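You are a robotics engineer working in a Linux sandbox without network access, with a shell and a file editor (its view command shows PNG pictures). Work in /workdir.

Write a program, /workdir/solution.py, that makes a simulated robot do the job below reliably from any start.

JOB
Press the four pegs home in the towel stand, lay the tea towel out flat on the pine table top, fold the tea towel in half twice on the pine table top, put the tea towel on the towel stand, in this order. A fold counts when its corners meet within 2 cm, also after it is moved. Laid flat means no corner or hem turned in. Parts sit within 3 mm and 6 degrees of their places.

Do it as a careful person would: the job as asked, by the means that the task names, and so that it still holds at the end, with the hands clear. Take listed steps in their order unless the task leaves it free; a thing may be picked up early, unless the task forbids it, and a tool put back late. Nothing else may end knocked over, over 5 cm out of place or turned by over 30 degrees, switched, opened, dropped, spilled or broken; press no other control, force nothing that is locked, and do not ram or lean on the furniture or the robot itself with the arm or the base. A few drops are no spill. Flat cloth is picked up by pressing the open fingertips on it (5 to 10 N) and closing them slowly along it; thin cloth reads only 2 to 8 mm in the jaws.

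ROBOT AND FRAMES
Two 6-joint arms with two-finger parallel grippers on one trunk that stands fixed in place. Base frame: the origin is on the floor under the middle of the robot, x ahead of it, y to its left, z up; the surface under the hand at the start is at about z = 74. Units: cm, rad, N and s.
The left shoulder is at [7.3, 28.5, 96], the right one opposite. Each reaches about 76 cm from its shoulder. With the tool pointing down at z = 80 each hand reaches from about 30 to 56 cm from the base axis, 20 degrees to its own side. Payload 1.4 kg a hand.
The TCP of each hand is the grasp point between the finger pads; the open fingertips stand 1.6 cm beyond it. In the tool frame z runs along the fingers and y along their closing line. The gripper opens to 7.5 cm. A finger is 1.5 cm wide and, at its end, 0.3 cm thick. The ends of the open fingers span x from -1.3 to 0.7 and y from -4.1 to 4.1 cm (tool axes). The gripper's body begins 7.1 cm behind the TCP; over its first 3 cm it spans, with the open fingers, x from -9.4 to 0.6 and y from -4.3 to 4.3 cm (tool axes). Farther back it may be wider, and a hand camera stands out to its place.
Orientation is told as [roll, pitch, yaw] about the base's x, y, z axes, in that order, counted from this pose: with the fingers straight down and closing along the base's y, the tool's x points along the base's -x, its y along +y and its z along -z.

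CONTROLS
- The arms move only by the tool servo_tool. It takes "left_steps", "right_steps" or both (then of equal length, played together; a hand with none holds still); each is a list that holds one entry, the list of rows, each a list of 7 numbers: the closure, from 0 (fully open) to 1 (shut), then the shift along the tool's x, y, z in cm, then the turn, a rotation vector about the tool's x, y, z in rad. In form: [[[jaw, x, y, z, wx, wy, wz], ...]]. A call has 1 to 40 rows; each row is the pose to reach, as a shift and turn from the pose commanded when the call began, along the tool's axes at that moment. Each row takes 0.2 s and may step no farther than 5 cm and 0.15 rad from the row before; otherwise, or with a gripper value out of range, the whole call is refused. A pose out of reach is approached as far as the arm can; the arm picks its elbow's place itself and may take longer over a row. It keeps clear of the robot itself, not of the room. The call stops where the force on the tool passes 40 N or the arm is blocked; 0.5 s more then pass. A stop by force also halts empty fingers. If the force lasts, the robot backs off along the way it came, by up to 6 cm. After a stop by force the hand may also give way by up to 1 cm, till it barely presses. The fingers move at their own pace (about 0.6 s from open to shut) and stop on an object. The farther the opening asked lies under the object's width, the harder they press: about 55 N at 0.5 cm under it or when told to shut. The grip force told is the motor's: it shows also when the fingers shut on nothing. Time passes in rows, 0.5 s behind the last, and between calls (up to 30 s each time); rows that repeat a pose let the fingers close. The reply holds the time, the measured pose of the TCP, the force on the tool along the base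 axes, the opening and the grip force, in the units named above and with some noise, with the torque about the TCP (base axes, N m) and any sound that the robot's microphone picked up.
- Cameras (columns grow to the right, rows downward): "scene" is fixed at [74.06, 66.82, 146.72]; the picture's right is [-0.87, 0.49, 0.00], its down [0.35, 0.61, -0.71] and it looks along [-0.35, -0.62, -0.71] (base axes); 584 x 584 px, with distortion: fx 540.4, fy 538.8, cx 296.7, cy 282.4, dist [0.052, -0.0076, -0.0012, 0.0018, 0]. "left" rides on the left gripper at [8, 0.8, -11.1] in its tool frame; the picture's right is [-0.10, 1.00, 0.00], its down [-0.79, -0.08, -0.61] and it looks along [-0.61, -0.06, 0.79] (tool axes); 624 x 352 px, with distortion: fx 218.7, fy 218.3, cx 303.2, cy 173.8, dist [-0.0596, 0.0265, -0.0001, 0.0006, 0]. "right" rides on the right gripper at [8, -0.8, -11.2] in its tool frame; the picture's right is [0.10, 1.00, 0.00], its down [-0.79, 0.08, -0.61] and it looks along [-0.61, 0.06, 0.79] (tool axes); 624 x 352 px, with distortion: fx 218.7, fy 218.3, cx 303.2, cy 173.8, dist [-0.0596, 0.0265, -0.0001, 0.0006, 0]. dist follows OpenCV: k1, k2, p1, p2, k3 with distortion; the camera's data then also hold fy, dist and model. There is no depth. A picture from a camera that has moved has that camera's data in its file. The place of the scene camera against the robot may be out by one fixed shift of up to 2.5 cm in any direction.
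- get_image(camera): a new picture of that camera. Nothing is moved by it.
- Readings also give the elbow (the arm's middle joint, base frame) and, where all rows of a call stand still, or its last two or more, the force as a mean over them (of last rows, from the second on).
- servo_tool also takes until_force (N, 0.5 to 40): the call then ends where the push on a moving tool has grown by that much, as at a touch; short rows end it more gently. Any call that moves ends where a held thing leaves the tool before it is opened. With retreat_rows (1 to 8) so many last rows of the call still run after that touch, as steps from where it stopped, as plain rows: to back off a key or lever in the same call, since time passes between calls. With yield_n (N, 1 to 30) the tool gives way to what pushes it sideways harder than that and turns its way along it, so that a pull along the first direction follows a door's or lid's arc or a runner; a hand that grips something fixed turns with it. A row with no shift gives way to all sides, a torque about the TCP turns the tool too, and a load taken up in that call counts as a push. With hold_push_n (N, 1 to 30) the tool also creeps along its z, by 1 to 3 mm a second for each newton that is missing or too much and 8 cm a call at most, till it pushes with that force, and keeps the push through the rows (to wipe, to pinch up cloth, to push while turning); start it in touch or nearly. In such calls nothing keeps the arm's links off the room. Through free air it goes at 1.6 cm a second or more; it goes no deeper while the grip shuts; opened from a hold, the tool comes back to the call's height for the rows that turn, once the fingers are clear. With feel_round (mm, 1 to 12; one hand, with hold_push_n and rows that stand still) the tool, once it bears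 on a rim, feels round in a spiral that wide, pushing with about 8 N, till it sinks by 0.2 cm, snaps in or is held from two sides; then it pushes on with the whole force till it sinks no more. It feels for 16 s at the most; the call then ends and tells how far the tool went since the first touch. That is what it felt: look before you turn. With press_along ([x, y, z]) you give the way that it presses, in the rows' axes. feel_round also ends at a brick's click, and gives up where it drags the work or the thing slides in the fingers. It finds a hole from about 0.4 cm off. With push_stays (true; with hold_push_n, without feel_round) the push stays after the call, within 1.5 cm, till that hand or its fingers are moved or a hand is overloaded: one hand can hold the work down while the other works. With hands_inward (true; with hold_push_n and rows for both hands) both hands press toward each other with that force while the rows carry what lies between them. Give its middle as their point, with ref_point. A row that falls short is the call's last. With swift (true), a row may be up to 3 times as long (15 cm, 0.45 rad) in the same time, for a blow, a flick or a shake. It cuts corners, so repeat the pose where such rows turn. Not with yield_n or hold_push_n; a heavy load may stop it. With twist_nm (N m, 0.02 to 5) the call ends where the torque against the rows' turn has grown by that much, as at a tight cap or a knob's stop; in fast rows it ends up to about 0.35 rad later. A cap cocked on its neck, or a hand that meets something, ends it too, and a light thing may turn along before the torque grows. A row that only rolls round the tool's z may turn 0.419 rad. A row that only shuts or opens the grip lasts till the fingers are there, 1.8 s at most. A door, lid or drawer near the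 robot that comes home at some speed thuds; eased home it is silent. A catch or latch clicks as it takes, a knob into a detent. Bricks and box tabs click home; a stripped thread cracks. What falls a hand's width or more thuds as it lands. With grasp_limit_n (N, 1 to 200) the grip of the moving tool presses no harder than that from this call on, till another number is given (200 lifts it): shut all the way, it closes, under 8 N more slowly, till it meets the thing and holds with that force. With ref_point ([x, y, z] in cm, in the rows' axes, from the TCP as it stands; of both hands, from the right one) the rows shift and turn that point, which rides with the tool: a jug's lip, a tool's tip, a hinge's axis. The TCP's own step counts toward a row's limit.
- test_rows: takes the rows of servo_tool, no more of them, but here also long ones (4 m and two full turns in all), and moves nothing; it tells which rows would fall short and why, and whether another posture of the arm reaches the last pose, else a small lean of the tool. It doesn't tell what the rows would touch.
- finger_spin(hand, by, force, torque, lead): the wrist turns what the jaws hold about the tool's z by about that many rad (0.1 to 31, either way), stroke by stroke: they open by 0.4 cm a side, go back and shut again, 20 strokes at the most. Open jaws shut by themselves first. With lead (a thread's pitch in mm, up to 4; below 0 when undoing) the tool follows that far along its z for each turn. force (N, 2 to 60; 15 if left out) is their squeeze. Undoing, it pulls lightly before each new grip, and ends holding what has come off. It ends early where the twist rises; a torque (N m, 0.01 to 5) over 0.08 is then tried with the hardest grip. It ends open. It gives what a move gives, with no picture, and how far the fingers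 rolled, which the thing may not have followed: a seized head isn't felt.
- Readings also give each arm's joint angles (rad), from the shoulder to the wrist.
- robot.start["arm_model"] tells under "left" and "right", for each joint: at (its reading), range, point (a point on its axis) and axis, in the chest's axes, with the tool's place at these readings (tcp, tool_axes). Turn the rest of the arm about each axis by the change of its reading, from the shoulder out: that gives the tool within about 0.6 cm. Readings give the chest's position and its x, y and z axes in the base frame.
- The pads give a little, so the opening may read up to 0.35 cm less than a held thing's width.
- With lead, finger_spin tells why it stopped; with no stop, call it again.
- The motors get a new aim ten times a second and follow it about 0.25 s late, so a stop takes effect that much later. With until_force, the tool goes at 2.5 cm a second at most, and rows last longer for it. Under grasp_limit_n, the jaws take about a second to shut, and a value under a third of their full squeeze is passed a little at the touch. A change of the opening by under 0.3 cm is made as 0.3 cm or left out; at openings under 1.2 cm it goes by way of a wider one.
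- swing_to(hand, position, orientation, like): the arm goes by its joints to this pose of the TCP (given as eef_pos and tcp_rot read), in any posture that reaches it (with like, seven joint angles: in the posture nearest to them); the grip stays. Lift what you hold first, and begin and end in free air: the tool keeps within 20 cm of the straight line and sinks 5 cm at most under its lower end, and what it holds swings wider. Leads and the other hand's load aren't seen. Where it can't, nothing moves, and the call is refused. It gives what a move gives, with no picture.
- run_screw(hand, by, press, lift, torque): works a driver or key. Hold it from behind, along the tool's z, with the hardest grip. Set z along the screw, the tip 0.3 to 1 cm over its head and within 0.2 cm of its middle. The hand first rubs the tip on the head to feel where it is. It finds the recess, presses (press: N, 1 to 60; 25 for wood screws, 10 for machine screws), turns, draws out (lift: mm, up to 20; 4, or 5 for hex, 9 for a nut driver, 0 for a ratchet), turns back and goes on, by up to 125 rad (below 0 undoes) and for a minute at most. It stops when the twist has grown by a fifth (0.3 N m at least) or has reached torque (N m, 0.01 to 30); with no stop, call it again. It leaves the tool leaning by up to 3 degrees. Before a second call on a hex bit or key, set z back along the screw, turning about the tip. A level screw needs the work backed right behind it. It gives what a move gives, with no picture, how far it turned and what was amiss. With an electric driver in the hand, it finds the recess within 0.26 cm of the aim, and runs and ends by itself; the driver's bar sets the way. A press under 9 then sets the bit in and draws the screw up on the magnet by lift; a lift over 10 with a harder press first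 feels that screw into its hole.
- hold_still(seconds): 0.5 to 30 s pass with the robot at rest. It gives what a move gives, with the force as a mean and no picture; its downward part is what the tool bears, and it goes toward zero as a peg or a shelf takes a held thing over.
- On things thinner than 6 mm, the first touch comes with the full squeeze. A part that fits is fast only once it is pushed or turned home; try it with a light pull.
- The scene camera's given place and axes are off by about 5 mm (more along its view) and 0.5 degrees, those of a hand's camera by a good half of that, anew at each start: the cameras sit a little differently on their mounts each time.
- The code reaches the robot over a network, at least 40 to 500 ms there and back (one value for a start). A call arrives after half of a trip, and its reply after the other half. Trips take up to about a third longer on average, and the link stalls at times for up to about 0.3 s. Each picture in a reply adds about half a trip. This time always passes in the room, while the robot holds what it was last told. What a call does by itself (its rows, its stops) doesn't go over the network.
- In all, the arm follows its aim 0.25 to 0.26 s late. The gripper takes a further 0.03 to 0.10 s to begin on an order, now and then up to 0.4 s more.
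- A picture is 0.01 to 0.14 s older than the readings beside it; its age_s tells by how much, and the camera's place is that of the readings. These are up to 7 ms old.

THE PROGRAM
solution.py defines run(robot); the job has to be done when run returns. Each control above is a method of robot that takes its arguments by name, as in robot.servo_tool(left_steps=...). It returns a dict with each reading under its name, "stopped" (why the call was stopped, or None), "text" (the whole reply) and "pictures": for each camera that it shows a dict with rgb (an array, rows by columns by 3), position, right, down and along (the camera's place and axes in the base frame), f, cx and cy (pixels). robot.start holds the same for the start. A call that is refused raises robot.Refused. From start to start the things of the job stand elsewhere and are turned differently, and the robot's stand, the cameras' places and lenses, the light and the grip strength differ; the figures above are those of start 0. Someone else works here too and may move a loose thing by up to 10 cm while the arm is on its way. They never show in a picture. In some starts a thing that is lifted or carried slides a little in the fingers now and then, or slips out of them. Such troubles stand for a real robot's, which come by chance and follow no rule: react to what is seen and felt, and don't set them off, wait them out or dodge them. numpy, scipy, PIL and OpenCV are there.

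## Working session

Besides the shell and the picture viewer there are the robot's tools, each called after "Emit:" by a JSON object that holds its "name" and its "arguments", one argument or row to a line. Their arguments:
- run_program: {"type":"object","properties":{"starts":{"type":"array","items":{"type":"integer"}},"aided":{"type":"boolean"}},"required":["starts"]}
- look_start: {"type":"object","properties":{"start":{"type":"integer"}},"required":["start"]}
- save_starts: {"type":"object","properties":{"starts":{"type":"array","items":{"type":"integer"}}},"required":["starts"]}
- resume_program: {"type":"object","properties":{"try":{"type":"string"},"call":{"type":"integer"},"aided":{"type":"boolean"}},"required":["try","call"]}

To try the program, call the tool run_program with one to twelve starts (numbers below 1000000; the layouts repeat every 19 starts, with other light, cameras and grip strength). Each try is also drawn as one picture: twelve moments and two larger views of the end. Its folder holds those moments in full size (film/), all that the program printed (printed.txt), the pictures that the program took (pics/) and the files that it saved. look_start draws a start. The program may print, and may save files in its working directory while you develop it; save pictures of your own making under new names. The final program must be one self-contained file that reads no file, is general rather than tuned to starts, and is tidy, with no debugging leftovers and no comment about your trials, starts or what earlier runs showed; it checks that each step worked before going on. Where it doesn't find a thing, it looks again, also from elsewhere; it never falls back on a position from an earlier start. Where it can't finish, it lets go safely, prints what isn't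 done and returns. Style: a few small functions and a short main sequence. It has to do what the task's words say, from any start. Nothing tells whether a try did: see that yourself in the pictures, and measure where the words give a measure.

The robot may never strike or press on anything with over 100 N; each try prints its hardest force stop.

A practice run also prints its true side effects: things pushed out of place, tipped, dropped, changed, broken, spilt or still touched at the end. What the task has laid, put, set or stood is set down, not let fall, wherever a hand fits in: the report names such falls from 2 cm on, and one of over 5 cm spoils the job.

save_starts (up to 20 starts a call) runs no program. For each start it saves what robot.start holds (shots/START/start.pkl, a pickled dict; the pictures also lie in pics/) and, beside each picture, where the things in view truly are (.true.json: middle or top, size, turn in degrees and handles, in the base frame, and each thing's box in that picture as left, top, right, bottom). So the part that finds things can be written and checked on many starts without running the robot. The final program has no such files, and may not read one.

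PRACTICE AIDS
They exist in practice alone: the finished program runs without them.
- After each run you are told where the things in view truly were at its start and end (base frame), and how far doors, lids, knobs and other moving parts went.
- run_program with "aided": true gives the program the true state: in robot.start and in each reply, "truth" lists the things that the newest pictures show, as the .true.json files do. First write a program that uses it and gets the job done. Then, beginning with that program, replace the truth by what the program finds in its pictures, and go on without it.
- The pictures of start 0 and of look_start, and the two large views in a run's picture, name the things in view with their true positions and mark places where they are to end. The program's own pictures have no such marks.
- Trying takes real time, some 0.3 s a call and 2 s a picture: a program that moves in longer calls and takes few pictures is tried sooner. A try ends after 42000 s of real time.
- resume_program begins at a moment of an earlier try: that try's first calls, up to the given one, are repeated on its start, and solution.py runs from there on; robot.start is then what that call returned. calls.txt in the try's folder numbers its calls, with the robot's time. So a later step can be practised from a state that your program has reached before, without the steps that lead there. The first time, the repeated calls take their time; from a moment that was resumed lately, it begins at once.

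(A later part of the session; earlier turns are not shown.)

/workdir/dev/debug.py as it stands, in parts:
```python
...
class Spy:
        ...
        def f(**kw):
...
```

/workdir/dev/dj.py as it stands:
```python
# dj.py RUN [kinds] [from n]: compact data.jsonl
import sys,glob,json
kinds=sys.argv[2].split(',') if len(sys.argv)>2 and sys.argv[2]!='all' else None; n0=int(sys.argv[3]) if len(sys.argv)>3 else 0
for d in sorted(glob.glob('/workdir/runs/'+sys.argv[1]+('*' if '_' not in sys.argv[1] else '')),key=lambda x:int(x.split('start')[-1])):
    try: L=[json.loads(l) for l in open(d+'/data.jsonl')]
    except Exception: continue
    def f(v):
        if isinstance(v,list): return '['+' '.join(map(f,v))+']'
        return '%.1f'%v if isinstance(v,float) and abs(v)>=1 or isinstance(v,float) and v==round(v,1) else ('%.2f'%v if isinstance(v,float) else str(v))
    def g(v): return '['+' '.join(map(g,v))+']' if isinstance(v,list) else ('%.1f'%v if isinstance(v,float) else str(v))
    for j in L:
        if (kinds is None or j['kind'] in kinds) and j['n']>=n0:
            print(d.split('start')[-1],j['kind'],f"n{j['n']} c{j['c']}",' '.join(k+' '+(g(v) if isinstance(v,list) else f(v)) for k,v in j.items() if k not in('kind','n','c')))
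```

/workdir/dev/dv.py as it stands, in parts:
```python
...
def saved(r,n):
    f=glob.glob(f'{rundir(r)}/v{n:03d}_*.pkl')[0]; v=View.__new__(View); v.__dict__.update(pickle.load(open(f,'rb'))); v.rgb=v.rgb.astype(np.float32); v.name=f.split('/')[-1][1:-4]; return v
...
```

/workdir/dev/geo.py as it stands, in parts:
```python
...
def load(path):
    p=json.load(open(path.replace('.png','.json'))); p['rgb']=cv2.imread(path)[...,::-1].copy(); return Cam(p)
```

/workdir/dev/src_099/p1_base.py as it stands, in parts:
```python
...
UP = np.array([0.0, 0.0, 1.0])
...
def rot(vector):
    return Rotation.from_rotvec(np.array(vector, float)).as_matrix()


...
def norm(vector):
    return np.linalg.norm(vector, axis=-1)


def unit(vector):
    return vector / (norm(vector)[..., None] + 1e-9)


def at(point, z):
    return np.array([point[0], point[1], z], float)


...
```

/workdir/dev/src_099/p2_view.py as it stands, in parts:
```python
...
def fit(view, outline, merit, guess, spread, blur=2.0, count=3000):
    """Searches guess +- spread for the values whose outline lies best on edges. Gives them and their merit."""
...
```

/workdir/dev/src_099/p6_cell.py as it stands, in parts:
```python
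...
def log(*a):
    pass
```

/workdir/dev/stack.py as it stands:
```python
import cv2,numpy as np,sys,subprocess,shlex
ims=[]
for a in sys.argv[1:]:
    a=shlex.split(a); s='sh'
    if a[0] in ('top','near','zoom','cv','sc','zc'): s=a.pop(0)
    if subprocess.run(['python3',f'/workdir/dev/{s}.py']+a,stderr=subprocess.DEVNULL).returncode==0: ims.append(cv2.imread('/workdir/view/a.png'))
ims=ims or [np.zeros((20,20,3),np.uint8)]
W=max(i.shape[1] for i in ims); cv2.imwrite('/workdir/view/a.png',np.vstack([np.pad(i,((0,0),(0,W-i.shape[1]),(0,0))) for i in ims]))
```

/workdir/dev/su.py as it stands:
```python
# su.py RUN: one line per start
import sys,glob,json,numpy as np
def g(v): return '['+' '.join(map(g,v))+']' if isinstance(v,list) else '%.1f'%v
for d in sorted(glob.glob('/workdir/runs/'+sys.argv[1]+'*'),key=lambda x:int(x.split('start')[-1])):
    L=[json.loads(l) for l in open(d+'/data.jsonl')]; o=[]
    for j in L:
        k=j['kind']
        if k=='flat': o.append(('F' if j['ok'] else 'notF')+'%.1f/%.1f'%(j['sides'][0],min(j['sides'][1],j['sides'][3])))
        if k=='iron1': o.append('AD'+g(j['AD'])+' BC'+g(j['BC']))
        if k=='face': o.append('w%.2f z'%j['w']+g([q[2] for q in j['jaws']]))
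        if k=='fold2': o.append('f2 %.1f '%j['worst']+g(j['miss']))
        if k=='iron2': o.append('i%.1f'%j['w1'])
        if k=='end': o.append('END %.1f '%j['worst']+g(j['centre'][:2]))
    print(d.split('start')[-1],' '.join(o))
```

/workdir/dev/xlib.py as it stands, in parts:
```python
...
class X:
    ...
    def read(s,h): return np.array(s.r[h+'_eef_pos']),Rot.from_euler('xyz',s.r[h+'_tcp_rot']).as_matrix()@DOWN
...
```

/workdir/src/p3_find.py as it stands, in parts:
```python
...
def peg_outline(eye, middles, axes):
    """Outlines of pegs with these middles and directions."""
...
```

Emit:
{"name": "run_program", "arguments": {
  "starts": [83,84,85,86,87,88,89,90,91,92,93,94],
  "aided": true
}}

```text
start 83: the program ran to its end; ended at 777 s after 611 calls; force stops 0; side effects: none; picture: runs/105_start83/film.png
truly, at the start (base frame, cm): towel stand middle [48.9, 41.0, 74.8], turned -74.0 degrees; pine peg middle [37.4, -23.5, 77.4], turned -94.0 degrees; pine peg middle [37.1, -28.7, 77.4], turned -94.0 degrees; pine peg middle [36.8, -33.9, 77.4], turned -94.0 degrees; pine peg middle [36.5, -39.1, 77.4], turned -94.0 degrees; tea towel middle [58.4, -30.1, 75.2], its own corners [[44.1, -16.2, 74.1], [46.0, -40.5, 74.1], [71.2, -42.8, 74.1], [70.9, -19.5, 74.1]], 48% lying open; pine table top top [69.5, 40.0, 74.0], turned -90.0 degrees; towel stand top [48.9, 41.0, 75.7], turned -74.0 degrees; peg tray middle [37.0, -31.3, 74.6], turned -94.0 degrees
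truly, at the end (base frame, cm): towel stand middle [48.7, 41.0, 74.8], turned -74.0 degrees; pine peg middle [57.2, 56.0, 77.5], turned 5.0 degrees; pine peg middle [33.7, 49.4, 77.5], turned 20.0 degrees; pine peg middle [63.8, 32.6, 77.5], turned -1.0 degrees; pine peg middle [40.3, 25.9, 77.5], turned 4.0 degrees; tea towel middle [49.3, 42.2, 76.4], its own corners [[37.7, 37.8, 76.7], [39.7, 37.9, 75.8], [37.7, 38.4, 76.0], [38.2, 38.3, 76.4]], 27% lying open; pine table top top [69.5, 40.0, 74.0], turned -90.0 degrees; towel stand top [48.7, 41.0, 75.7], turned -74.0 degrees; peg tray middle [36.9, -31.3, 74.6], turned -94.0 degrees
real s 1597

start 84: the program ran to its end; ended at 985 s after 616 calls; force stops 0; side effects: none; picture: runs/105_start84/film.png
truly, at the start (base frame, cm): towel stand middle [50.2, 30.3, 74.8], turned -72.0 degrees; pine peg middle [37.4, -20.0, 77.4], turned -91.0 degrees; pine peg middle [37.4, -25.2, 77.4], turned -91.0 degrees; pine peg middle [37.3, -30.4, 77.4], turned -91.0 degrees; pine peg middle [37.2, -35.6, 77.4], turned -91.0 degrees; tea towel middle [58.4, -30.0, 75.2], its own corners [[44.1, -16.1, 74.1], [46.0, -40.4, 74.1], [71.2, -42.7, 74.1], [70.9, -19.5, 74.1]], 48% lying open; pine table top top [69.5, 40.0, 74.0], turned -90.0 degrees; towel stand top [50.2, 30.3, 75.7], turned -72.0 degrees; peg tray middle [37.3, -27.8, 74.6], turned -91.0 degrees
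truly, at the end (base frame, cm): towel stand middle [50.1, 30.3, 74.8], turned -72.0 degrees; pine peg middle [34.8, 38.2, 77.5], turned -6.0 degrees; pine peg middle [58.1, 45.6, 77.5], turned 0.0 degrees; pine peg middle [65.5, 22.4, 77.5], turned -15.0 degrees; pine peg middle [42.2, 14.9, 77.6], turned -20.0 degrees; tea towel middle [49.8, 31.7, 76.7], its own corners [[38.3, 27.4, 76.3], [38.9, 27.5, 75.9], [38.5, 28.0, 76.0], [38.5, 27.7, 76.1]], 24% lying open; pine table top top [69.5, 40.0, 74.0], turned -90.0 degrees; towel stand top [50.1, 30.3, 75.7], turned -72.0 degrees; peg tray middle [37.3, -27.8, 74.6], turned -91.0 degrees
real s 1889

start 85: the program ran to its end; ended at 1004 s after 611 calls; force stops 0; side effects: none; picture: runs/105_start85/film.png
truly, at the start (base frame, cm): towel stand middle [50.0, 35.6, 74.8], turned -95.0 degrees; pine peg middle [37.8, -24.1, 77.4], turned -89.0 degrees; pine peg middle [37.9, -29.3, 77.4], turned -89.0 degrees; pine peg middle [38.0, -34.5, 77.4], turned -89.0 degrees; pine peg middle [38.1, -39.7, 77.4], turned -89.0 degrees; tea towel middle [58.4, -30.1, 75.2], its own corners [[44.1, -16.2, 74.1], [46.0, -40.5, 74.1], [71.2, -42.8, 74.1], [70.9, -19.5, 74.1]], 48% lying open; pine table top top [69.5, 40.0, 74.0], turned -90.0 degrees; towel stand top [50.0, 35.6, 75.7], turned -95.0 degrees; peg tray middle [37.9, -31.9, 74.6], turned -89.0 degrees
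truly, at the end (base frame, cm): towel stand middle [50.0, 35.5, 74.8], turned -95.0 degrees; pine peg middle [39.0, 48.8, 77.5], turned 15.0 degrees; pine peg middle [63.3, 46.4, 77.5], turned 6.0 degrees; pine peg middle [36.7, 24.5, 77.5], turned -8.0 degrees; pine peg middle [61.0, 22.2, 77.5], turned 2.0 degrees; tea towel middle [50.6, 36.4, 76.5], its own corners [[37.9, 35.1, 76.0], [39.3, 35.0, 75.8], [39.5, 37.3, 75.8], [38.7, 35.4, 76.0]], 26% lying open; pine table top top [69.5, 40.0, 74.0], turned -90.0 degrees; towel stand top [50.0, 35.5, 75.7], turned -95.0 degrees; peg tray middle [37.9, -31.9, 74.6], turned -89.0 degrees
real s 1849

start 86: the program ran to its end; ended at 829 s after 608 calls; force stops 0; side effects: none; picture: runs/105_start86/film.png
truly, at the start (base frame, cm): towel stand middle [51.4, 29.5, 74.8], turned -75.0 degrees; pine peg middle [36.8, -19.6, 77.4], turned -87.0 degrees; pine peg middle [37.1, -24.8, 77.4], turned -87.0 degrees; pine peg middle [37.3, -30.0, 77.4], turned -87.0 degrees; pine peg middle [37.6, -35.2, 77.4], turned -87.0 degrees; tea towel middle [58.4, -30.1, 75.2], its own corners [[44.1, -16.2, 74.1], [46.0, -40.5, 74.1], [71.2, -42.8, 74.1], [70.9, -19.5, 74.1]], 48% lying open; pine table top top [69.5, 40.0, 74.0], turned -90.0 degrees; towel stand top [51.4, 29.5, 75.7], turned -75.0 degrees; peg tray middle [37.2, -27.4, 74.6], turned -87.0 degrees
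truly, at the end (base frame, cm): towel stand middle [51.2, 29.3, 74.8], turned -75.0 degrees; pine peg middle [66.2, 20.7, 77.5], turned -30.0 degrees; pine peg middle [36.3, 38.0, 77.5], turned -1.0 degrees; pine peg middle [59.9, 44.3, 77.5], turned 5.0 degrees; pine peg middle [42.5, 14.4, 77.5], turned -16.0 degrees; tea towel middle [51.9, 31.3, 76.6], its own corners [[40.5, 27.6, 76.4], [41.0, 28.6, 75.8], [40.7, 29.0, 75.9], [40.9, 29.2, 76.2]], 23% lying open; pine table top top [69.5, 40.0, 74.0], turned -90.0 degrees; towel stand top [51.2, 29.3, 75.7], turned -75.0 degrees; peg tray middle [37.2, -27.4, 74.6], turned -87.0 degrees
real s 1689

start 87: the program ran to its end; ended at 812 s after 615 calls; force stops 0; side effects: none; picture: runs/105_start87/film.png
truly, at the start (base frame, cm): towel stand middle [51.5, 37.4, 74.8], turned -100.0 degrees; pine peg middle [36.8, -21.0, 77.4], turned -94.0 degrees; pine peg middle [36.4, -26.2, 77.4], turned -94.0 degrees; pine peg middle [36.1, -31.4, 77.4], turned -94.0 degrees; pine peg middle [35.8, -36.5, 77.4], turned -94.0 degrees; tea towel middle [58.4, -30.1, 75.2], its own corners [[44.1, -16.2, 74.1], [46.0, -40.5, 74.1], [71.2, -42.8, 74.1], [70.9, -19.5, 74.1]], 48% lying open; pine table top top [69.5, 40.0, 74.0], turned -90.0 degrees; towel stand top [51.5, 37.4, 75.7], turned -100.0 degrees; peg tray middle [36.3, -28.8, 74.6], turned -94.0 degrees
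truly, at the end (base frame, cm): towel stand middle [50.9, 37.2, 74.8], turned -100.0 degrees; pine peg middle [41.0, 51.3, 77.5], turned 7.0 degrees; pine peg middle [65.1, 47.1, 77.5], turned -3.0 degrees; pine peg middle [60.8, 23.0, 77.5], turned -16.0 degrees; pine peg middle [36.8, 27.2, 77.5], turned 4.0 degrees; tea towel middle [51.3, 38.7, 76.5], its own corners [[39.3, 36.2, 76.4], [40.1, 36.6, 75.8], [39.4, 37.1, 76.0], [39.7, 36.5, 76.2]], 26% lying open; pine table top top [69.5, 40.0, 74.0], turned -90.0 degrees; towel stand top [50.9, 37.2, 75.7], turned -100.0 degrees; peg tray middle [36.3, -28.8, 74.6], turned -94.0 degrees
real s 1691

start 88: the program ran to its end; ended at 848 s after 611 calls; force stops 0; side effects: none; picture: runs/105_start88/film.png
truly, at the start (base frame, cm): towel stand middle [51.6, 34.6, 74.8], turned -71.0 degrees; pine peg middle [36.3, -24.1, 77.4], turned -87.0 degrees; pine peg middle [36.5, -29.3, 77.4], turned -87.0 degrees; pine peg middle [36.7, -34.5, 77.4], turned -87.0 degrees; pine peg middle [37.0, -39.7, 77.4], turned -87.0 degrees; tea towel middle [58.4, -30.1, 75.2], its own corners [[44.1, -16.2, 74.1], [46.0, -40.5, 74.1], [71.2, -42.8, 74.1], [70.9, -19.5, 74.1]], 48% lying open; pine table top top [69.5, 40.0, 74.0], turned -90.0 degrees; towel stand top [51.6, 34.6, 75.7], turned -71.0 degrees; peg tray middle [36.6, -31.9, 74.6], turned -87.0 degrees
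truly, at the end (base frame, cm): towel stand middle [51.6, 34.6, 74.8], turned -71.0 degrees; pine peg middle [59.2, 50.1, 77.5], turned 6.0 degrees; pine peg middle [36.1, 42.3, 77.5], turned 20.0 degrees; pine peg middle [67.0, 26.9, 77.5], turned 3.0 degrees; pine peg middle [43.8, 19.2, 77.5], turned -1.0 degrees; tea towel middle [51.5, 36.6, 76.7], its own corners [[40.3, 31.9, 76.3], [40.7, 32.6, 75.8], [40.6, 32.4, 76.0], [40.4, 33.0, 76.1]], 24% lying open; pine table top top [69.5, 40.0, 74.0], turned -90.0 degrees; towel stand top [51.6, 34.6, 75.7], turned -71.0 degrees; peg tray middle [36.6, -31.9, 74.6], turned -87.0 degrees
real s 1711

start 89: the program ran to its end; ended at 638 s after 503 calls; force stops 0; side effects: tea towel is still touched; picture: runs/105_start89/film.png
truly, at the start (base frame, cm): towel stand middle [51.1, 26.8, 74.8], turned -111.0 degrees; pine peg middle [37.1, -19.8, 77.4], turned -92.0 degrees; pine peg middle [36.9, -25.0, 77.4], turned -92.0 degrees; pine peg middle [36.7, -30.2, 77.4], turned -92.0 degrees; pine peg middle [36.5, -35.4, 77.4], turned -92.0 degrees; tea towel middle [58.4, -30.1, 75.2], its own corners [[44.1, -16.2, 74.1], [46.0, -40.5, 74.1], [71.2, -42.8, 74.1], [70.9, -19.5, 74.1]], 48% lying open; pine table top top [69.5, 40.0, 74.0], turned -90.0 degrees; towel stand top [51.1, 26.8, 75.7], turned -111.0 degrees; peg tray middle [36.8, -27.6, 74.6], turned -92.0 degrees
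truly, at the end (base frame, cm): towel stand middle [50.6, 26.8, 74.8], turned -110.0 degrees; pine peg middle [34.9, 19.7, 77.5], turned -38.0 degrees; pine peg middle [43.4, 42.5, 77.5], turned 1.0 degrees; pine peg middle [66.3, 34.0, 77.5], turned -8.0 degrees; pine peg middle [57.8, 11.2, 77.5], turned -11.0 degrees; tea towel middle [45.5, -6.8, 74.4], its own corners [[29.3, -8.0, 78.1], [57.9, -20.5, 74.5], [58.2, -21.1, 74.1], [31.2, -7.7, 74.9]], 50% lying open; pine table top top [69.5, 40.0, 74.0], turned -90.0 degrees; towel stand top [50.6, 26.8, 75.7], turned -110.0 degrees; peg tray middle [36.8, -27.6, 74.6], turned -92.0 degrees
<run_path>.Trouble: left hand out of reach, approached as far as the arm can: row 1 (row 1: the arm would meet the other arm; short by 4.2 cm and 0.03
real s 1208

start 90: the program ran to its end; ended at 785 s after 601 calls; force stops 0; side effects: none; picture: runs/105_start90/film.png
truly, at the start (base frame, cm): towel stand middle [52.2, 27.8, 74.8], turned -106.0 degrees; pine peg middle [36.8, -23.6, 77.4], turned -91.0 degrees; pine peg middle [36.7, -28.8, 77.4], turned -91.0 degrees; pine peg middle [36.6, -34.0, 77.4], turned -91.0 degrees; pine peg middle [36.5, -39.2, 77.4], turned -91.0 degrees; tea towel middle [58.4, -30.1, 75.2], its own corners [[44.1, -16.2, 74.1], [46.0, -40.5, 74.1], [71.2, -42.8, 74.1], [70.9, -19.5, 74.1]], 48% lying open; pine table top top [69.5, 40.0, 74.0], turned -90.0 degrees; towel stand top [52.2, 27.8, 75.7], turned -106.0 degrees; peg tray middle [36.6, -31.4, 74.6], turned -91.0 degrees
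truly, at the end (base frame, cm): towel stand middle [52.0, 27.8, 74.8], turned -106.0 degrees; pine peg middle [60.4, 12.7, 77.5], turned -37.0 degrees; pine peg middle [67.2, 36.1, 77.5], turned -7.0 degrees; pine peg middle [43.7, 42.9, 77.5], turned 19.0 degrees; tea towel middle [53.7, 28.4, 76.3], its own corners [[41.8, 31.1, 76.5], [42.6, 30.1, 75.8], [41.3, 30.6, 75.9], [41.1, 30.6, 76.2]], 27% lying open; pine table top top [69.5, 40.0, 74.0], turned -90.0 degrees; towel stand top [52.0, 27.8, 75.7], turned -106.0 degrees; peg tray middle [36.6, -31.4, 74.6], turned -91.0 degrees
real s 1607

start 91: the program ran to its end; ended at 206 s after 144 calls; force stops 0; side effects: none; picture: runs/105_start91/film.png
truly, at the start (base frame, cm): towel stand middle [51.7, 41.1, 74.8], turned -104.0 degrees; pine peg middle [36.8, -19.1, 77.4], turned -89.0 degrees; pine peg middle [36.9, -24.3, 77.4], turned -89.0 degrees; pine peg middle [36.9, -29.5, 77.4], turned -89.0 degrees; pine peg middle [37.0, -34.7, 77.4], turned -89.0 degrees; tea towel middle [58.4, -30.1, 75.2], its own corners [[44.1, -16.2, 74.1], [46.0, -40.5, 74.1], [71.2, -42.8, 74.1], [70.9, -19.5, 74.1]], 48% lying open; pine table top top [69.5, 40.0, 74.0], turned -90.0 degrees; towel stand top [51.7, 41.1, 75.7], turned -104.0 degrees; peg tray middle [36.9, -26.9, 74.6], turned -89.0 degrees
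truly, at the end (base frame, cm): towel stand middle [51.8, 41.1, 74.8], turned -104.0 degrees; pine peg middle [36.8, -19.1, 77.4], turned -89.0 degrees; pine peg middle [40.4, -4.4, 74.9], turned -139.0 degrees; pine peg middle [36.9, -29.5, 77.4], turned -89.0 degrees; pine peg middle [37.0, -34.7, 77.4], turned -89.0 degrees; tea towel middle [58.4, -30.1, 75.2], its own corners [[44.1, -16.2, 74.1], [46.0, -40.5, 74.1], [71.2, -42.8, 74.1], [70.9, -19.5, 74.1]], 48% lying open; pine table top top [69.5, 40.0, 74.0], turned -90.0 degrees; towel stand top [51.8, 41.1, 75.7], turned -104.0 degrees; peg tray middle [36.9, -26.9, 74.6], turned -89.0 degrees
<run_path>.Trouble: the peg is no longer where it was
real s 200

start 92: the program ran to its end; ended at 971 s after 598 calls; force stops 0; side effects: none; picture: runs/105_start92/film.png
truly, at the start (base frame, cm): towel stand middle [49.5, 39.2, 74.8], turned -81.0 degrees; pine peg middle [36.6, -23.7, 77.4], turned -91.0 degrees; pine peg middle [36.5, -28.9, 77.4], turned -91.0 degrees; pine peg middle [36.4, -34.1, 77.4], turned -91.0 degrees; pine peg middle [36.3, -39.3, 77.4], turned -91.0 degrees; tea towel middle [58.4, -30.1, 75.2], its own corners [[44.1, -16.2, 74.1], [46.0, -40.5, 74.1], [71.2, -42.8, 74.1], [70.9, -19.5, 74.1]], 48% lying open; pine table top top [69.5, 40.0, 74.0], turned -90.0 degrees; towel stand top [49.5, 39.2, 75.7], turned -81.0 degrees; peg tray middle [36.4, -31.5, 74.6], turned -91.0 degrees
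truly, at the end (base frame, cm): towel stand middle [49.4, 39.1, 74.8], turned -82.0 degrees; pine peg middle [59.7, 52.9, 77.5], turned 3.0 degrees; pine peg middle [35.5, 49.3, 77.5], turned 19.0 degrees; pine peg middle [63.2, 28.8, 77.5], turned -3.0 degrees; pine peg middle [39.1, 25.2, 77.5], turned 0.0 degrees; tea towel middle [50.0, 39.8, 76.5], its own corners [[38.2, 37.1, 76.5], [38.6, 37.5, 75.8], [38.4, 37.6, 76.0], [40.6, 38.5, 76.1]], 26% lying open; pine table top top [69.5, 40.0, 74.0], turned -90.0 degrees; towel stand top [49.4, 39.1, 75.7], turned -82.0 degrees; peg tray middle [36.4, -31.5, 74.6], turned -91.0 degrees
real s 1861

start 93: the program ran to its end; ended at 877 s after 622 calls; force stops 0; side effects: none; picture: runs/105_start93/film.png
truly, at the start (base frame, cm): towel stand middle [49.2, 34.2, 74.8], turned -74.0 degrees; pine peg middle [37.0, -23.4, 77.4], turned -89.0 degrees; pine peg middle [37.1, -28.6, 77.4], turned -89.0 degrees; pine peg middle [37.1, -33.8, 77.4], turned -89.0 degrees; pine peg middle [37.2, -39.0, 77.4], turned -89.0 degrees; tea towel middle [58.4, -30.1, 75.2], its own corners [[44.1, -16.2, 74.1], [46.0, -40.5, 74.1], [71.2, -42.8, 74.1], [70.9, -19.5, 74.1]], 48% lying open; pine table top top [69.5, 40.0, 74.0], turned -90.0 degrees; towel stand top [49.2, 34.2, 75.7], turned -74.0 degrees; peg tray middle [37.1, -31.2, 74.6], turned -89.0 degrees
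truly, at the end (base frame, cm): towel stand middle [49.1, 34.1, 74.8], turned -74.0 degrees; pine peg middle [34.0, 42.6, 77.5], turned 8.0 degrees; pine peg middle [57.6, 49.2, 77.5], turned 10.0 degrees; pine peg middle [64.1, 25.6, 77.5], turned 4.0 degrees; pine peg middle [40.6, 19.1, 77.5], turned -6.0 degrees; tea towel middle [49.8, 35.0, 76.3], its own corners [[37.6, 32.5, 76.3], [39.8, 32.5, 75.8], [38.1, 31.7, 75.8], [37.5, 31.4, 76.0]], 28% lying open; pine table top top [69.5, 40.0, 74.0], turned -90.0 degrees; towel stand top [49.1, 34.1, 75.7], turned -74.0 degrees; peg tray middle [37.1, -31.2, 74.6], turned -89.0 degrees
real s 1754

start 94: the program ran to its end; ended at 854 s after 599 calls; force stops 0; side effects: none; picture: runs/105_start94/film.png
truly, at the start (base frame, cm): towel stand middle [51.1, 36.0, 74.8], turned -68.0 degrees; pine peg middle [37.5, -20.9, 77.4], turned -89.0 degrees; pine peg middle [37.6, -26.1, 77.4], turned -89.0 degrees; pine peg middle [37.7, -31.3, 77.4], turned -89.0 degrees; pine peg middle [37.8, -36.5, 77.4], turned -89.0 degrees; tea towel middle [58.4, -30.1, 75.2], its own corners [[44.1, -16.2, 74.1], [46.0, -40.5, 74.1], [71.2, -42.8, 74.1], [70.9, -19.5, 74.1]], 48% lying open; pine table top top [69.5, 40.0, 74.0], turned -90.0 degrees; towel stand top [51.1, 36.0, 75.7], turned -68.0 degrees; peg tray middle [37.7, -28.7, 74.6], turned -89.0 degrees
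truly, at the end (base frame, cm): towel stand middle [51.1, 35.9, 74.8], turned -68.0 degrees; pine peg middle [67.1, 29.3, 77.5], turned -22.0 degrees; pine peg middle [57.8, 51.9, 77.5], turned 5.0 degrees; pine peg middle [35.2, 42.5, 77.5], turned 26.0 degrees; pine peg middle [44.5, 20.0, 77.5], turned -6.0 degrees; tea towel middle [51.9, 36.8, 76.3], its own corners [[40.5, 31.7, 76.1], [40.5, 32.7, 75.8], [41.0, 33.7, 76.0], [40.8, 33.6, 76.2]], 26% lying open; pine table top top [69.5, 40.0, 74.0], turned -90.0 degrees; towel stand top [51.1, 35.9, 75.7], turned -68.0 degrees; peg tray middle [37.7, -28.8, 74.6], turned -89.0 degrees
real s 1730
```

```bash
cd /workdir; python3 dev/su.py 105 | cut -c1-330; grep -H "RETRY\|Trouble\|Error" runs/105_*/log.txt | cut -c6-150
```

```text
83 w0.16 z[-1.6] w0.20 z[-1.4] F33.5/39.7 w0.16 z[-1.7] w0.16 z[-1.6] AD[-0.4 -0.1 0.9] BC[0.6 0.5 0.3] w0.23 z[-2.3 -1.5] f2 1.1 [[0.0 -0.5 0.5] [0.3 -0.4 -0.1] [-0.3 0.4 0.1] [0.3 0.1 0.3]] i1.0 w0.43 z[-3.5 -0.5 -2.6 -2.7] i2.2 END 2.2 [0.1 1.1]
84 w0.19 z[-1.7] w0.19 z[-1.2] F33.6/39.6 w0.15 z[-1.7] w0.19 z[-1.4] AD[0.1 0.1 0.3] BC[0.9 0.7 1.0] w0.25 z[-2.4 -1.8] f2 0.7 [[0.1 -0.5 0.5] [0.2 -0.1 -0.1] [-0.2 0.1 0.1] [0.3 -0.1 0.2]] i0.7 w0.47 z[-3.8 -1.4 -3.2 -3.4] i0.7 END 0.7 [-0.6 0.9]
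85 w0.15 z[-2.0] w0.19 z[-1.1] F33.8/39.5 w0.19 z[-1.4] w0.19 z[-1.1] AD[-0.5 -0.2 0.6] BC[-0.3 0.4 0.5] w0.23 z[-2.5 -1.5] f2 2.5 [[-0.3 -1.4 0.5] [0.5 -1.0 -0.1] [-0.5 1.0 0.1] [-0.0 -0.9 0.1]] i2.5 w0.38 z[-3.2 -1.1 -1.6 -2.4] i2.7 END 2.7 [0.5 1.4]
86 w0.18 z[-1.5] w0.18 z[-1.6] F33.7/39.8 w0.16 z[-1.4] w0.18 z[-1.7] AD[-0.1 -0.0 0.4] BC[0.5 0.3 0.2] w0.28 z[-2.6 -1.7] f2 1.5 [[0.6 -1.0 0.7] [0.1 -0.2 -0.1] [-0.1 0.2 0.1] [0.2 0.3 0.3]] i1.4 w0.40 z[-2.9 -1.7 -2.2 -2.3] i1.7 END 1.7 [0.1 1.7]
87 w0.20 z[-1.4] w0.18 z[-1.7] F33.3/39.1 w0.09 z[-1.2] w0.18 z[-1.6] AD[0.0 0.2 0.2] BC[0.6 0.9 0.6] w0.24 z[-2.5 -1.9] f2 0.9 [[-0.1 -0.5 0.6] [0.4 -0.0 -0.1] [-0.4 0.0 0.1] [0.1 -0.2 0.3]] i0.9 w0.40 z[-3.2 -1.4 -2.5 -2.6] i1.1 END 1.1 [0.3 1.1]
88 w0.18 z[-1.7] w0.18 z[0.2] F33.7/39.5 w0.14 z[-1.1] w0.18 z[-1.4] AD[-1.0 -0.4 0.3] BC[0.9 0.1 0.4] w0.25 z[-2.5 -2.0] f2 1.1 [[0.1 -0.7 0.5] [0.0 0.1 -0.1] [-0.0 -0.1 0.1] [-0.3 0.3 0.2]] i1.0 w0.43 z[-3.2 -2.0 -2.3 -2.8] i1.1 END 1.1 [-0.4 1.9]
89 w0.16 z[-1.3] w0.18 z[-1.5] F33.5/39.0 w0.16 z[-1.2] w0.18 z[-1.8] AD[-0.4 3.1 1.2] BC[0.5 0.5 0.4] w0.36 z[-2.5 1.2]
90 w0.15 z[-1.7] w0.15 z[-1.2] F33.6/39.2 w0.15 z[-1.7] w0.15 z[-1.1] AD[0.6 0.0 0.5] BC[1.1 0.5 0.4] w0.25 z[-2.5 -1.8] f2 1.6 [[-0.6 0.0 0.7] [0.6 0.5 -0.1] [-0.6 -0.5 0.1] [-0.3 -0.5 0.3]] i1.7 w0.40 z[-2.5 -0.4 -2.1 -2.6] i1.6 END 1.6 [0.9 0.2]
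91 
92 w0.18 z[-1.9] w0.16 z[-0.8] F33.6/39.5 w0.16 z[-1.4] w0.18 z[-1.6] AD[-0.6 1.5 0.6] BC[0.6 -0.1 0.3] w0.28 z[-2.4 0.1] f2 2.6 [[0.2 -0.2 1.8] [0.0 -0.1 -0.1] [-0.0 0.1 0.1] [1.1 1.6 0.2]] i2.5 w0.44 z[-2.8 -1.4 -1.9 -0.1] i2.8 END 2.8 [0.2 0.9]
93 w0.14 z[-1.7] w0.19 z[-1.3] F33.4/39.1 w0.10 z[-1.1] w0.19 z[-1.4] AD[1.1 0.3 0.5] BC[1.2 0.7 0.4] w0.26 z[-2.5 -1.9] f2 2.4 [[-1.1 -0.2 0.5] [0.5 1.0 0.0] [-0.5 -1.0 0.0] [-0.7 -1.1 0.2]] i2.3 w0.36 z[-2.8 0.3 -1.7 -2.7] i2.6 END 2.6 [0.6 1.1]
94 w0.18 z[-1.8] w0.20 z[-1.3] F33.5/39.3 w0.16 z[-1.5] w0.20 z[-1.5] AD[-0.2 -0.4 0.6] BC[-0.6 0.3 0.4] w0.27 z[-2.7 -2.0] f2 1.8 [[0.0 -1.2 0.3] [0.1 -0.6 -0.1] [-0.1 0.6 0.1] [-0.3 0.5 0.3]] i1.8 w0.35 z[-2.6 -1.3 -1.2 -1.9] i2.1 END 2.1 [0.5 0.8]
105_start89/log.txt:    raise Trouble(why)
105_start89/log.txt:<run_path>.Trouble: left hand out of reach, approached as far as the arm can: row 1 (row 1: the arm would meet the other arm;
105_start91/log.txt: 120.0 c84 p22 RETRY the peg did not go into its hole
105_start91/log.txt: 137.4 c96 p25 RETRY the peg is no longer where it was
105_start91/log.txt: 163.3 c116 p30 RETRY the peg is not in the fingers
105_start91/log.txt: 181.3 c128 p33 RETRY the peg is no longer where it was
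105_start91/log.txt: 199.2 c140 p36 RETRY the peg is no longer where it was
105_start91/log.txt:    raise Trouble("the peg is no longer where it was")
105_start91/log.txt:<run_path>.Trouble: the peg is no longer where it was
```

```bash
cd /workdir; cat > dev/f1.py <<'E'
# f1.py RUN: fold-1 release details, in the course frame
exec(open('/workdir/dev/dv.py').read())
def g(v): return '['+' '.join('%.1f'%x for x in v)+']'
for d in sorted(glob.glob('/workdir/runs/'+sys.argv[1]+'*'),key=lambda x:int(x.split('start')[-1])):
    L=[json.loads(l) for l in open(d+'/data.jsonl')]; K=[i for i,j in enumerate(L) if j['kind']=='fold1']
    if not K: continue
    i=K[-1]; f=L[i]; R=rot(np.radians(-f['course'])*UP); fl=L[i-1]; o=d[-3:].strip('t')
    for rel,k,name in ((L[i-3],1,'BC'),(L[i-2],0,'AD')):
        Q=rot(np.radians(rel['t']-f['course'])*UP); a=np.array(rel['at'])@Q.T
        if len(a)<2: continue
        op,bk=np.array(fl['opened'])@R.T,np.array(fl['backed'])@R.T; low=3-k
        ir=[j for j in L[i:] if j['kind']=='iron1']
        o+=f" | {name} jaw{g(rel['jaws'][0])} low{g(a[1][:2])} end{g((a[0]+op[k]+bk[k])[:2])} op{g(op[k][:2])} lowmv{g((op[low]+bk[low])[:2])} ={g(f[name])}"+(f" i{ir[-1][name][0]:.1f}" if ir else '')
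    cl=[l.split()[-2:] for l in open(d+'/log.txt') if 'close look' in l]
    print(o,cl[0])
E
python3 dev/f1.py 105; python3 dev/f1.py 103_start7[349]
```

```text
83 | BC jaw[0.3 0.3 -2.0] low[-1.9 -1.1] end[-1.6 -0.6] op[0.2 -0.8] lowmv[0.0 0.0] =[0.4 0.4 0.3] i0.6 | AD jaw[0.3 0.2 -1.5] low[-2.2 1.5] end[-2.3 1.2] op[-1.1 0.2] lowmv[0.0 -0.1] =[-0.2 -0.2 1.0] i-0.4 ['-0.38', '0.24']
84 | BC jaw[0.7 0.2 -2.0] low[-2.2 -1.2] end[-1.6 -0.5] op[0.3 -0.9] lowmv[-0.0 0.1] =[0.7 0.7 0.9] i0.9 | AD jaw[0.6 0.0 -1.4] low[-2.6 1.6] end[-2.1 1.6] op[-1.3 0.1] lowmv[0.0 0.0] =[0.5 -0.0 0.4] i0.1 ['-0.1', '0.24']
85 | BC jaw[-0.5 0.2 -1.6] low[-2.8 -1.4] end[-3.1 -0.9] op[-0.8 -0.7] lowmv[0.1 0.0] =[-0.4 0.4 0.4] i-0.3 | AD jaw[0.7 0.3 -0.8] low[-1.7 1.3] end[-1.6 1.0] op[-1.3 -0.0] lowmv[0.0 0.0] =[0.1 -0.4 0.6] i-0.5 ['-0.88', '-0.38']
86 | BC jaw[0.4 0.1 -1.4] low[-2.1 -0.8] end[-1.7 -0.4] op[-0.7 -0.7] lowmv[0.0 0.0] =[0.4 0.4 0.2] i0.5 | AD jaw[0.8 0.1 -1.6] low[-2.1 1.8] end[-1.9 1.7] op[-1.0 0.1] lowmv[0.1 0.0] =[0.1 -0.2 0.5] i-0.1 ['-0.85', '0.36']
87 | BC jaw[0.9 0.1 -1.4] low[-1.5 -0.6] end[-1.3 0.1] op[-0.0 -0.5] lowmv[0.0 0.0] =[0.2 0.7 0.7] i0.6 | AD jaw[-0.2 0.0 -1.4] low[-2.5 1.1] end[-2.0 1.2] op[-0.6 0.3] lowmv[0.0 0.0] =[0.5 0.1 0.1] i0.0 ['-0.82', '0.06']
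88 | BC jaw[0.0 0.2 -1.1] low[-3.5 -0.7] end[-2.6 -0.6] op[0.4 -0.0] lowmv[0.0 0.0] =[0.9 0.1 0.4] i0.9 | AD jaw[0.4 0.3 -1.1] low[-1.7 1.5] end[-2.3 1.0] op[-1.6 -0.1] lowmv[0.0 -0.1] =[-0.7 -0.5 0.2] i-1.0 ['-1.57', '-0.48']
89 | BC jaw[-0.4 0.1 -1.3] low[-2.4 -1.4] end[-2.0 -0.9] op[-0.3 0.6] lowmv[0.0 0.0] =[0.5 0.5 0.4] i0.5 | AD jaw[0.5 0.1 -1.8] low[-2.0 -1.6] end[-2.3 1.5] op[-1.3 -0.2] lowmv[0.0 0.0] =[-0.4 3.1 1.2] i-0.4 ['-0.57', '-0.49']
90 | BC jaw[0.6 0.3 -2.0] low[-2.4 -0.9] end[-1.5 -0.3] op[0.1 -0.7] lowmv[0.0 0.2] =[0.8 0.4 0.6] i1.1 | AD jaw[1.0 0.2 -0.8] low[-2.7 1.7] end[-2.2 1.8] op[-1.4 0.1] lowmv[-0.3 0.2] =[0.8 -0.1 0.5] i0.6 ['-0.24', '0.42']
92 | BC jaw[-0.2 0.1 -1.5] low[-1.7 -1.6] end[-1.1 -1.7] op[0.1 -0.9] lowmv[0.0 0.0] =[0.6 -0.1 0.3] i0.6 | AD jaw[0.5 0.4 -1.5] low[-1.9 0.1] end[-2.7 1.3] op[-1.9 -0.3] lowmv[-0.2 -0.3] =[-0.5 1.5 0.8] i-0.6 ['-1.1', '-0.15']
93 | BC jaw[0.2 0.2 -1.2] low[-1.9 -0.9] end[-0.8 -0.4] op[-0.1 -0.7] lowmv[0.0 0.0] =[1.1 0.5 0.4] i1.2 | AD jaw[0.6 0.1 -1.2] low[-2.9 1.6] end[-1.7 1.6] op[-0.9 0.3] lowmv[0.0 0.0] =[1.2 0.0 0.6] i1.1 ['-0.11', '-0.13']
94 | BC jaw[0.2 -0.0 -1.5] low[-2.6 -0.9] end[-3.4 -0.9] op[-2.3 -1.0] lowmv[-0.0 -0.2] =[-0.7 0.3 0.4] i-0.6 | AD jaw[0.4 0.4 -1.3] low[-2.0 1.3] end[-2.3 0.4] op[-1.2 -0.7] lowmv[-0.2 -0.4] =[-0.1 -0.5 0.6] i-0.2 ['-0.17', '-0.55']
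73 | BC jaw[0.3 0.1 -1.3] low[-3.6 -0.9] end[-3.6 -0.9] op[-0.1 -0.6] lowmv[0.0 0.0] =[0.0 -0.1 0.1] i0.0 | AD jaw[0.1 0.3 -1.1] low[-1.0 1.3] end[-2.6 0.8] op[-1.6 -0.2] lowmv[0.0 -0.1] =[-1.7 -0.4 0.0] i-1.9 ['-0.97', '-0.24']
74 | BC jaw[0.5 0.1 -1.3] low[-1.9 -1.2] end[-1.7 -0.6] op[-0.1 -0.6] lowmv[0.0 0.0] =[0.3 0.6 0.4] i0.3 | AD jaw[0.4 0.1 -1.1] low[-2.2 1.0] end[-2.2 1.1] op[-1.3 -0.0] lowmv[0.1 0.0] =[-0.0 0.1 0.2] i-0.2 ['-0.2', '0.23']
79 | BC jaw[1.2 0.2 -0.3] low[-1.7 -0.7] end[-1.0 0.2] op[-0.2 -0.7] lowmv[0.0 0.0] =[0.6 0.9 0.6] i0.8 | AD jaw[0.5 0.2 -1.2] low[-1.8 1.5] end[-1.8 1.5] op[-0.9 0.3] lowmv[0.1 0.0] =[-0.1 -0.0 0.1] i-0.3 ['-0.0', '-0.04']
```

```bash
cd /workdir; for s in 89 92 88 84; do python3 dev/dj.py 105_start$s corner,fold1 | awk '/fold1/{exit} {print}' | grep "which D" | cut -c1-120; done; ns(){ python3 dev/dj.py 105_start$1 corner,fold1 | awk '/fold1/{exit} {print}' | grep "which D" | sed 's/.* n\([0-9]*\) .*/105_start'$1':\1/' | tr '\n' ','; }; L="$(ns 89)$(ns 92)$(ns 88)"; python3 dev/stack.py "cv ${L%,} - 200 7"
```

```text
89 corner n108 c427 which D inward 25 found [32.4 -6.3] true [[2.9 -0.6 0.1]]
89 corner n110 c433 which D inward 25 found [29.4 -7.3] true [[2.3 -1.9 0.1]]
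92 corner n106 c430 which D inward 25 found [29.8 -8.4] true [[1.7 -0.1 0.1]]
88 corner n108 c433 which D inward 25 found [30.2 -10.5] true [[0.2 0.6 0.1]]
88 corner n110 c439 which D inward 25 found [30.1 -7.7] true [[0.1 0.5 0.1]]
84 corner n111 c439 which D inward 25 found [32.6 -11.1] true [[-0.4 0.5 0.1]]
84 corner n113 c445 which D inward 25 found [29.2 -8.5] true [[-0.1 0.4 0.1]]
```

View /workdir/view/a.png

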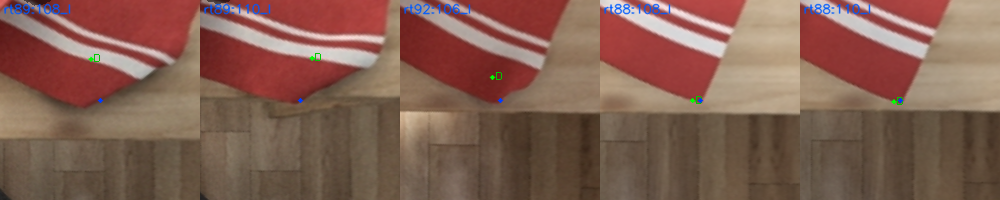

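```bash
cd /workdir; grep -v "width" runs/105_start91/log.txt | cut -c1-200 | sed -n 4,26p | sed 's/inhand/ih/; s/ hole \[[^]]*\]//'; python3 dev/stack.py "105_start91 18,19,20,21,22 240 fit"
```

```text
  66.8 c50 p14 held [2.95, 0.01, 2.5] 48 [true [39.9, -3.4, 80.1] tilt 1 ih [1.5, 0.1, -0.3] tohole ]
  80.4 c59 p17    fit [0.0, -0.03, -1.81, -0.33, 0.98] 7.3
  80.4 c59 p17 peck [-1.39, -0.74, 0.0] foot [1.11, 0.44, 0.36] land [0.19, 0.14, 0.32] 1.55 [true [67.8, 50.8, 78.7] tilt 1 ih [1.9, -0.1, -0.4] tohole [-1.25, -0.78]]
  85.1 c62 p18    fit [0.07, -0.01, -0.53, -0.31, 0.6] 1.52
  85.1 c62 p18 peck [-0.17, -0.37, 0.0] foot [-0.54, -0.14, 0.29] land [-0.04, 0.3, 0.28] 1.55 [true [66.6, 50.4, 78.7] tilt 1 ih [1.6, -0.1, -0.0] tohole [-0.05, -0.38]]
  89.6 c65 p19    fit [0.16, 0.01, -0.2, -0.12, 0.55] 1.14
  89.6 c65 p19 peck [0.1, -0.09, 0.0] foot [-0.7, -0.41, 0.21] land [-0.08, 0.22, 0.22] 1.55 [true [66.4, 50.1, 78.7] tilt 2 ih [1.6, -0.1, -0.1] tohole [0.15, -0.08]]
  93.3 c67 p19 press 13 -0.43 -0.14
  97.2 c70 p20    fit [-0.0, 0.0, 0.08, -0.02, 0.78] 0.82
  97.2 c70 p20 peck [0.34, 0.08, 0.0] foot [-0.76, -0.49, 0.21] land [-0.15, 0.28, 0.18] 1.55 [true [66.3, 50.0, 78.7] tilt 10 ih [1.6, -0.1, -0.2] tohole [0.35, 0.02]]
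 101.0 c72 p20 press 13 -0.44 -0.19
 104.9 c75 p21    fit [0.11, 0.08, -0.11, 0.12, 0.73] 1.16
 104.9 c75 p21 peck [0.12, 0.16, 0.0] foot [-0.45, -0.61, 0.14] land [-0.12, 0.12, 0.13] 1.52 [true [66.5, 49.8, 78.7] tilt 13 ih [1.6, -0.2, -0.3] tohole [0.15, 0.22]]
 108.7 c77 p21 press 13 -0.69 -0.3
 115.3 c81 p22 carried 1.52 [true [39.0, -2.7, 80.4] tilt 22 ih [1.5, 0.1, -0.9] tohole ]
 120.0 c84 p22 RETRY the peg did not go into its hole
 137.4 c96 p25 RETRY the peg is no longer where it was
 163.3 c116 p30 held [2.59, 0.0, 2.76] 48 [true [40.4, -4.4, 74.9] tilt 90 ih [4.0, 0.1, 4.7] tohole ]
 163.3 c116 p30 RETRY the peg is not in the fingers
 181.3 c128 p33 RETRY the peg is no longer where it was
 199.2 c140 p36 RETRY the peg is no longer where it was
 205.5 c144 p36 Traceback (most recent call last):
  File "solution.py", line 1316, in run
```

View /workdir/view/a.png

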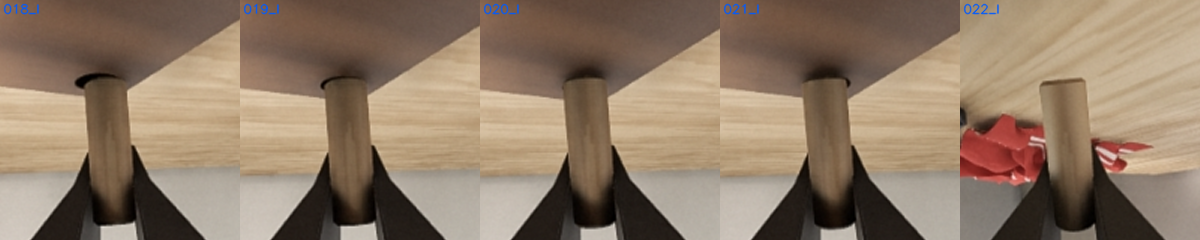

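```bash
cd /workdir; cat > /tmp/t.py <<'E'
exec(open('/workdir/dev/dv.py').read())
import re
for r in sorted(glob.glob('/workdir/runs/105_*')+glob.glob('/workdir/runs/103_*')+glob.glob('/workdir/runs/099_*')):
    F=pickle.load(open(r+'/fits.pk','rb'))
    for l in open(r+'/log.txt'):
        m=re.search(r'p(\d+) held (\[.*?\]) (\d+) .*inhand (\[.*?\])',l)
        if not m or int(m[3])<36: continue
        n=int(m[1]); o=f"{r[-11:]} {m[3]} ih{m[4]} drop{m[2]}"
        for k in (n-2,n-1):
            v=saved(r.split('/')[-1],k); P=[t for t in v.truth or [] if t['name']=='pine peg' and norm(np.array(t['centre'])[:2]-[40,-4])<2 and t['tilt']<5]
            if not P: continue
            c=np.array(P[0]['centre']); out=unit(at(c-[6,30,0],0)); A=np.array([out,np.cross(UP,out),UP]); x=[f[3] for f in F if f[0]==k][-1]
            y,mm=fit(v,lambda q:peg_outline(v.eye,q,UP),peg_edge,x,[1.5,1.5,1.5],blur=1.5,count=3000)
            o+=f" | {A@(x-c)} wide {A@(y-c)}"
        print(o)
E
python3 /tmp/t.py | cut -c1-220
```

```text
099_start60 38 ih[0.2, 0.2, 1.1] drop[2.09, 0.22, 3.53] | [-0.04 -0.   -0.1 ] wide [-0.05 -0.   -0.1 ] | [-0.17  0.07  0.06] wide [-0.16  0.08  0.06]
099_start61 40 ih[0.1, 0.5, 1.1] drop[2.0, 0.23, 3.43] | [-0.39 -0.34  0.04] wide [ 0.61 -0.38 -1.46] | [-0.51 -0.31  0.17] wide [-0.52 -0.31  0.17]
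099_start68 42 ih[1.0, 0.2, 0.5] drop[2.28, -0.11, 3.33] | [ 0.78 -0.29 -0.08] wide [ 1.94 -0.35 -1.54] | [ 0.73 -0.3   0.02] wide [ 0.71 -0.29  0.05]
099_start69 40 ih[0.6, 0.4, 0.8] drop[1.58, -0.0, 3.89] | [ 0.26 -0.46  0.58] wide [ 0.26 -0.46  0.58] | [ 0.28 -0.49  0.6 ] wide [ 0.28 -0.49  0.6 ]
099_start70 36 ih[0.3, -0.1, 0.9] drop[1.31, 0.04, 3.88] | [ 0.56 -0.17  0.06] wide [ 1.46  0.   -1.44] | [0.22 0.04 0.24] wide [0.23 0.04 0.23]
103_start71 38 ih[0.7, 0.4, 0.5] drop[1.38, -0.17, 3.83] | [ 0.92 -0.5   0.21] wide [ 0.92 -0.5   0.2 ] | [ 0.76 -0.54  0.35] wide [ 0.78 -0.54  0.34]
103_start72 48 ih[0.8, 0.2, 0.3] drop[2.47, -0.26, 2.9] | [ 0.66 -0.55  0.06] wide [ 0.66 -0.55  0.06] | [ 0.7  -0.44  0.01] wide [ 0.72 -0.44  0.01]
103_start72 48 ih[4.6, -1.7, 4.1] drop[2.92, 0.25, 2.47]
103_start72 48 ih[4.6, -1.6, 4.2] drop[2.98, 0.26, 2.31]
103_start72 48 ih[4.5, -1.6, 4.4] drop[2.85, 0.25, 2.5]
103_start72 48 ih[4.4, -1.7, 4.4] drop[2.73, 0.23, 2.56]
103_start75 36 ih[0.4, 0.4, 1.0] drop[1.89, 0.11, 3.66] | [ 0.25 -0.38 -0.09] wide [ 0.24 -0.37 -0.08] | [ 0.1  -0.38  0.  ] wide [ 0.1  -0.38  0.01]
103_start77 36 ih[0.6, 0.5, 0.9] drop[2.36, -0.12, 3.19] | [ 0.65 -0.68 -0.57] wide [ 0.69 -0.68 -0.59] | [ 0.43 -0.69 -0.43] wide [ 0.55 -0.69 -0.49]
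103_start78 36 ih[0.7, 0.0, 0.8] drop[1.91, 0.2, 3.63] | [ 0.6   0.15 -0.15] wide [ 0.6   0.14 -0.14] | [0.41 0.15 0.02] wide [0.41 0.16 0.03]
103_start79 40 ih[1.3, 0.2, 0.1] drop[2.39, -0.15, 3.23] | [ 1.35 -0.64 -0.3 ] wide [ 2.34 -0.71 -1.8 ] | [ 1.2  -0.55 -0.14] wide [ 1.19 -0.55 -0.13]
103_start80 40 ih[0.1, 0.5, 0.9] drop[1.65, 0.08, 3.64] | [-0.18 -0.42  0.26] wide [-0.18 -0.42  0.27] | [-0.09 -0.44  0.18] wide [-0.12 -0.44  0.19]
105_start87 42 ih[1.0, 0.2, 0.4] drop[2.74, 0.04, 2.86] | [ 0.92 -0.23 -0.37] wide [ 2.27 -0.34 -1.87] | [ 0.88 -0.18 -0.31] wide [ 0.85 -0.18 -0.29]
105_start88 40 ih[0.7, 0.5, 0.5] drop[1.69, 0.15, 3.63] | [ 0.55 -0.43  0.22] wide [ 1.71 -0.5  -1.28] | [ 0.49 -0.37  0.34] wide [ 0.49 -0.37  0.34]
105_start89 36 ih[0.8, 0.1, 0.7] drop[1.81, 0.27, 3.57] | [ 0.65  0.04 -0.05] wide [ 0.62  0.05 -0.02] | [0.58 0.25 0.04] wide [0.59 0.25 0.03]
105_start90 38 ih[1.0, 0.5, 0.2] drop[1.61, -0.09, 3.6] | [ 1.16 -0.57  0.12] wide [ 1.15 -0.57  0.12] | [ 1.09 -0.56  0.21] wide [ 0.96 -0.54  0.29]
105_start91 48 ih[1.5, 0.1, -0.3] drop[2.95, 0.01, 2.5] | [ 1.25 -0.19 -0.16] wide [ 2.45 -0.23 -1.38] | [ 1.23 -0.13 -0.15] wide [ 1.23 -0.14 -0.15]
105_start91 48 ih[4.0, 0.1, 4.7] drop[2.59, 0.0, 2.76]
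105_start94 36 ih[0.2, 0.4, 1.0] drop[1.43, 0.1, 3.89] | [ 0.28 -0.4   0.26] wide [ 0.3  -0.4   0.25] | [-0.06 -0.33  0.43] wide [-0.08 -0.33  0.44]
```

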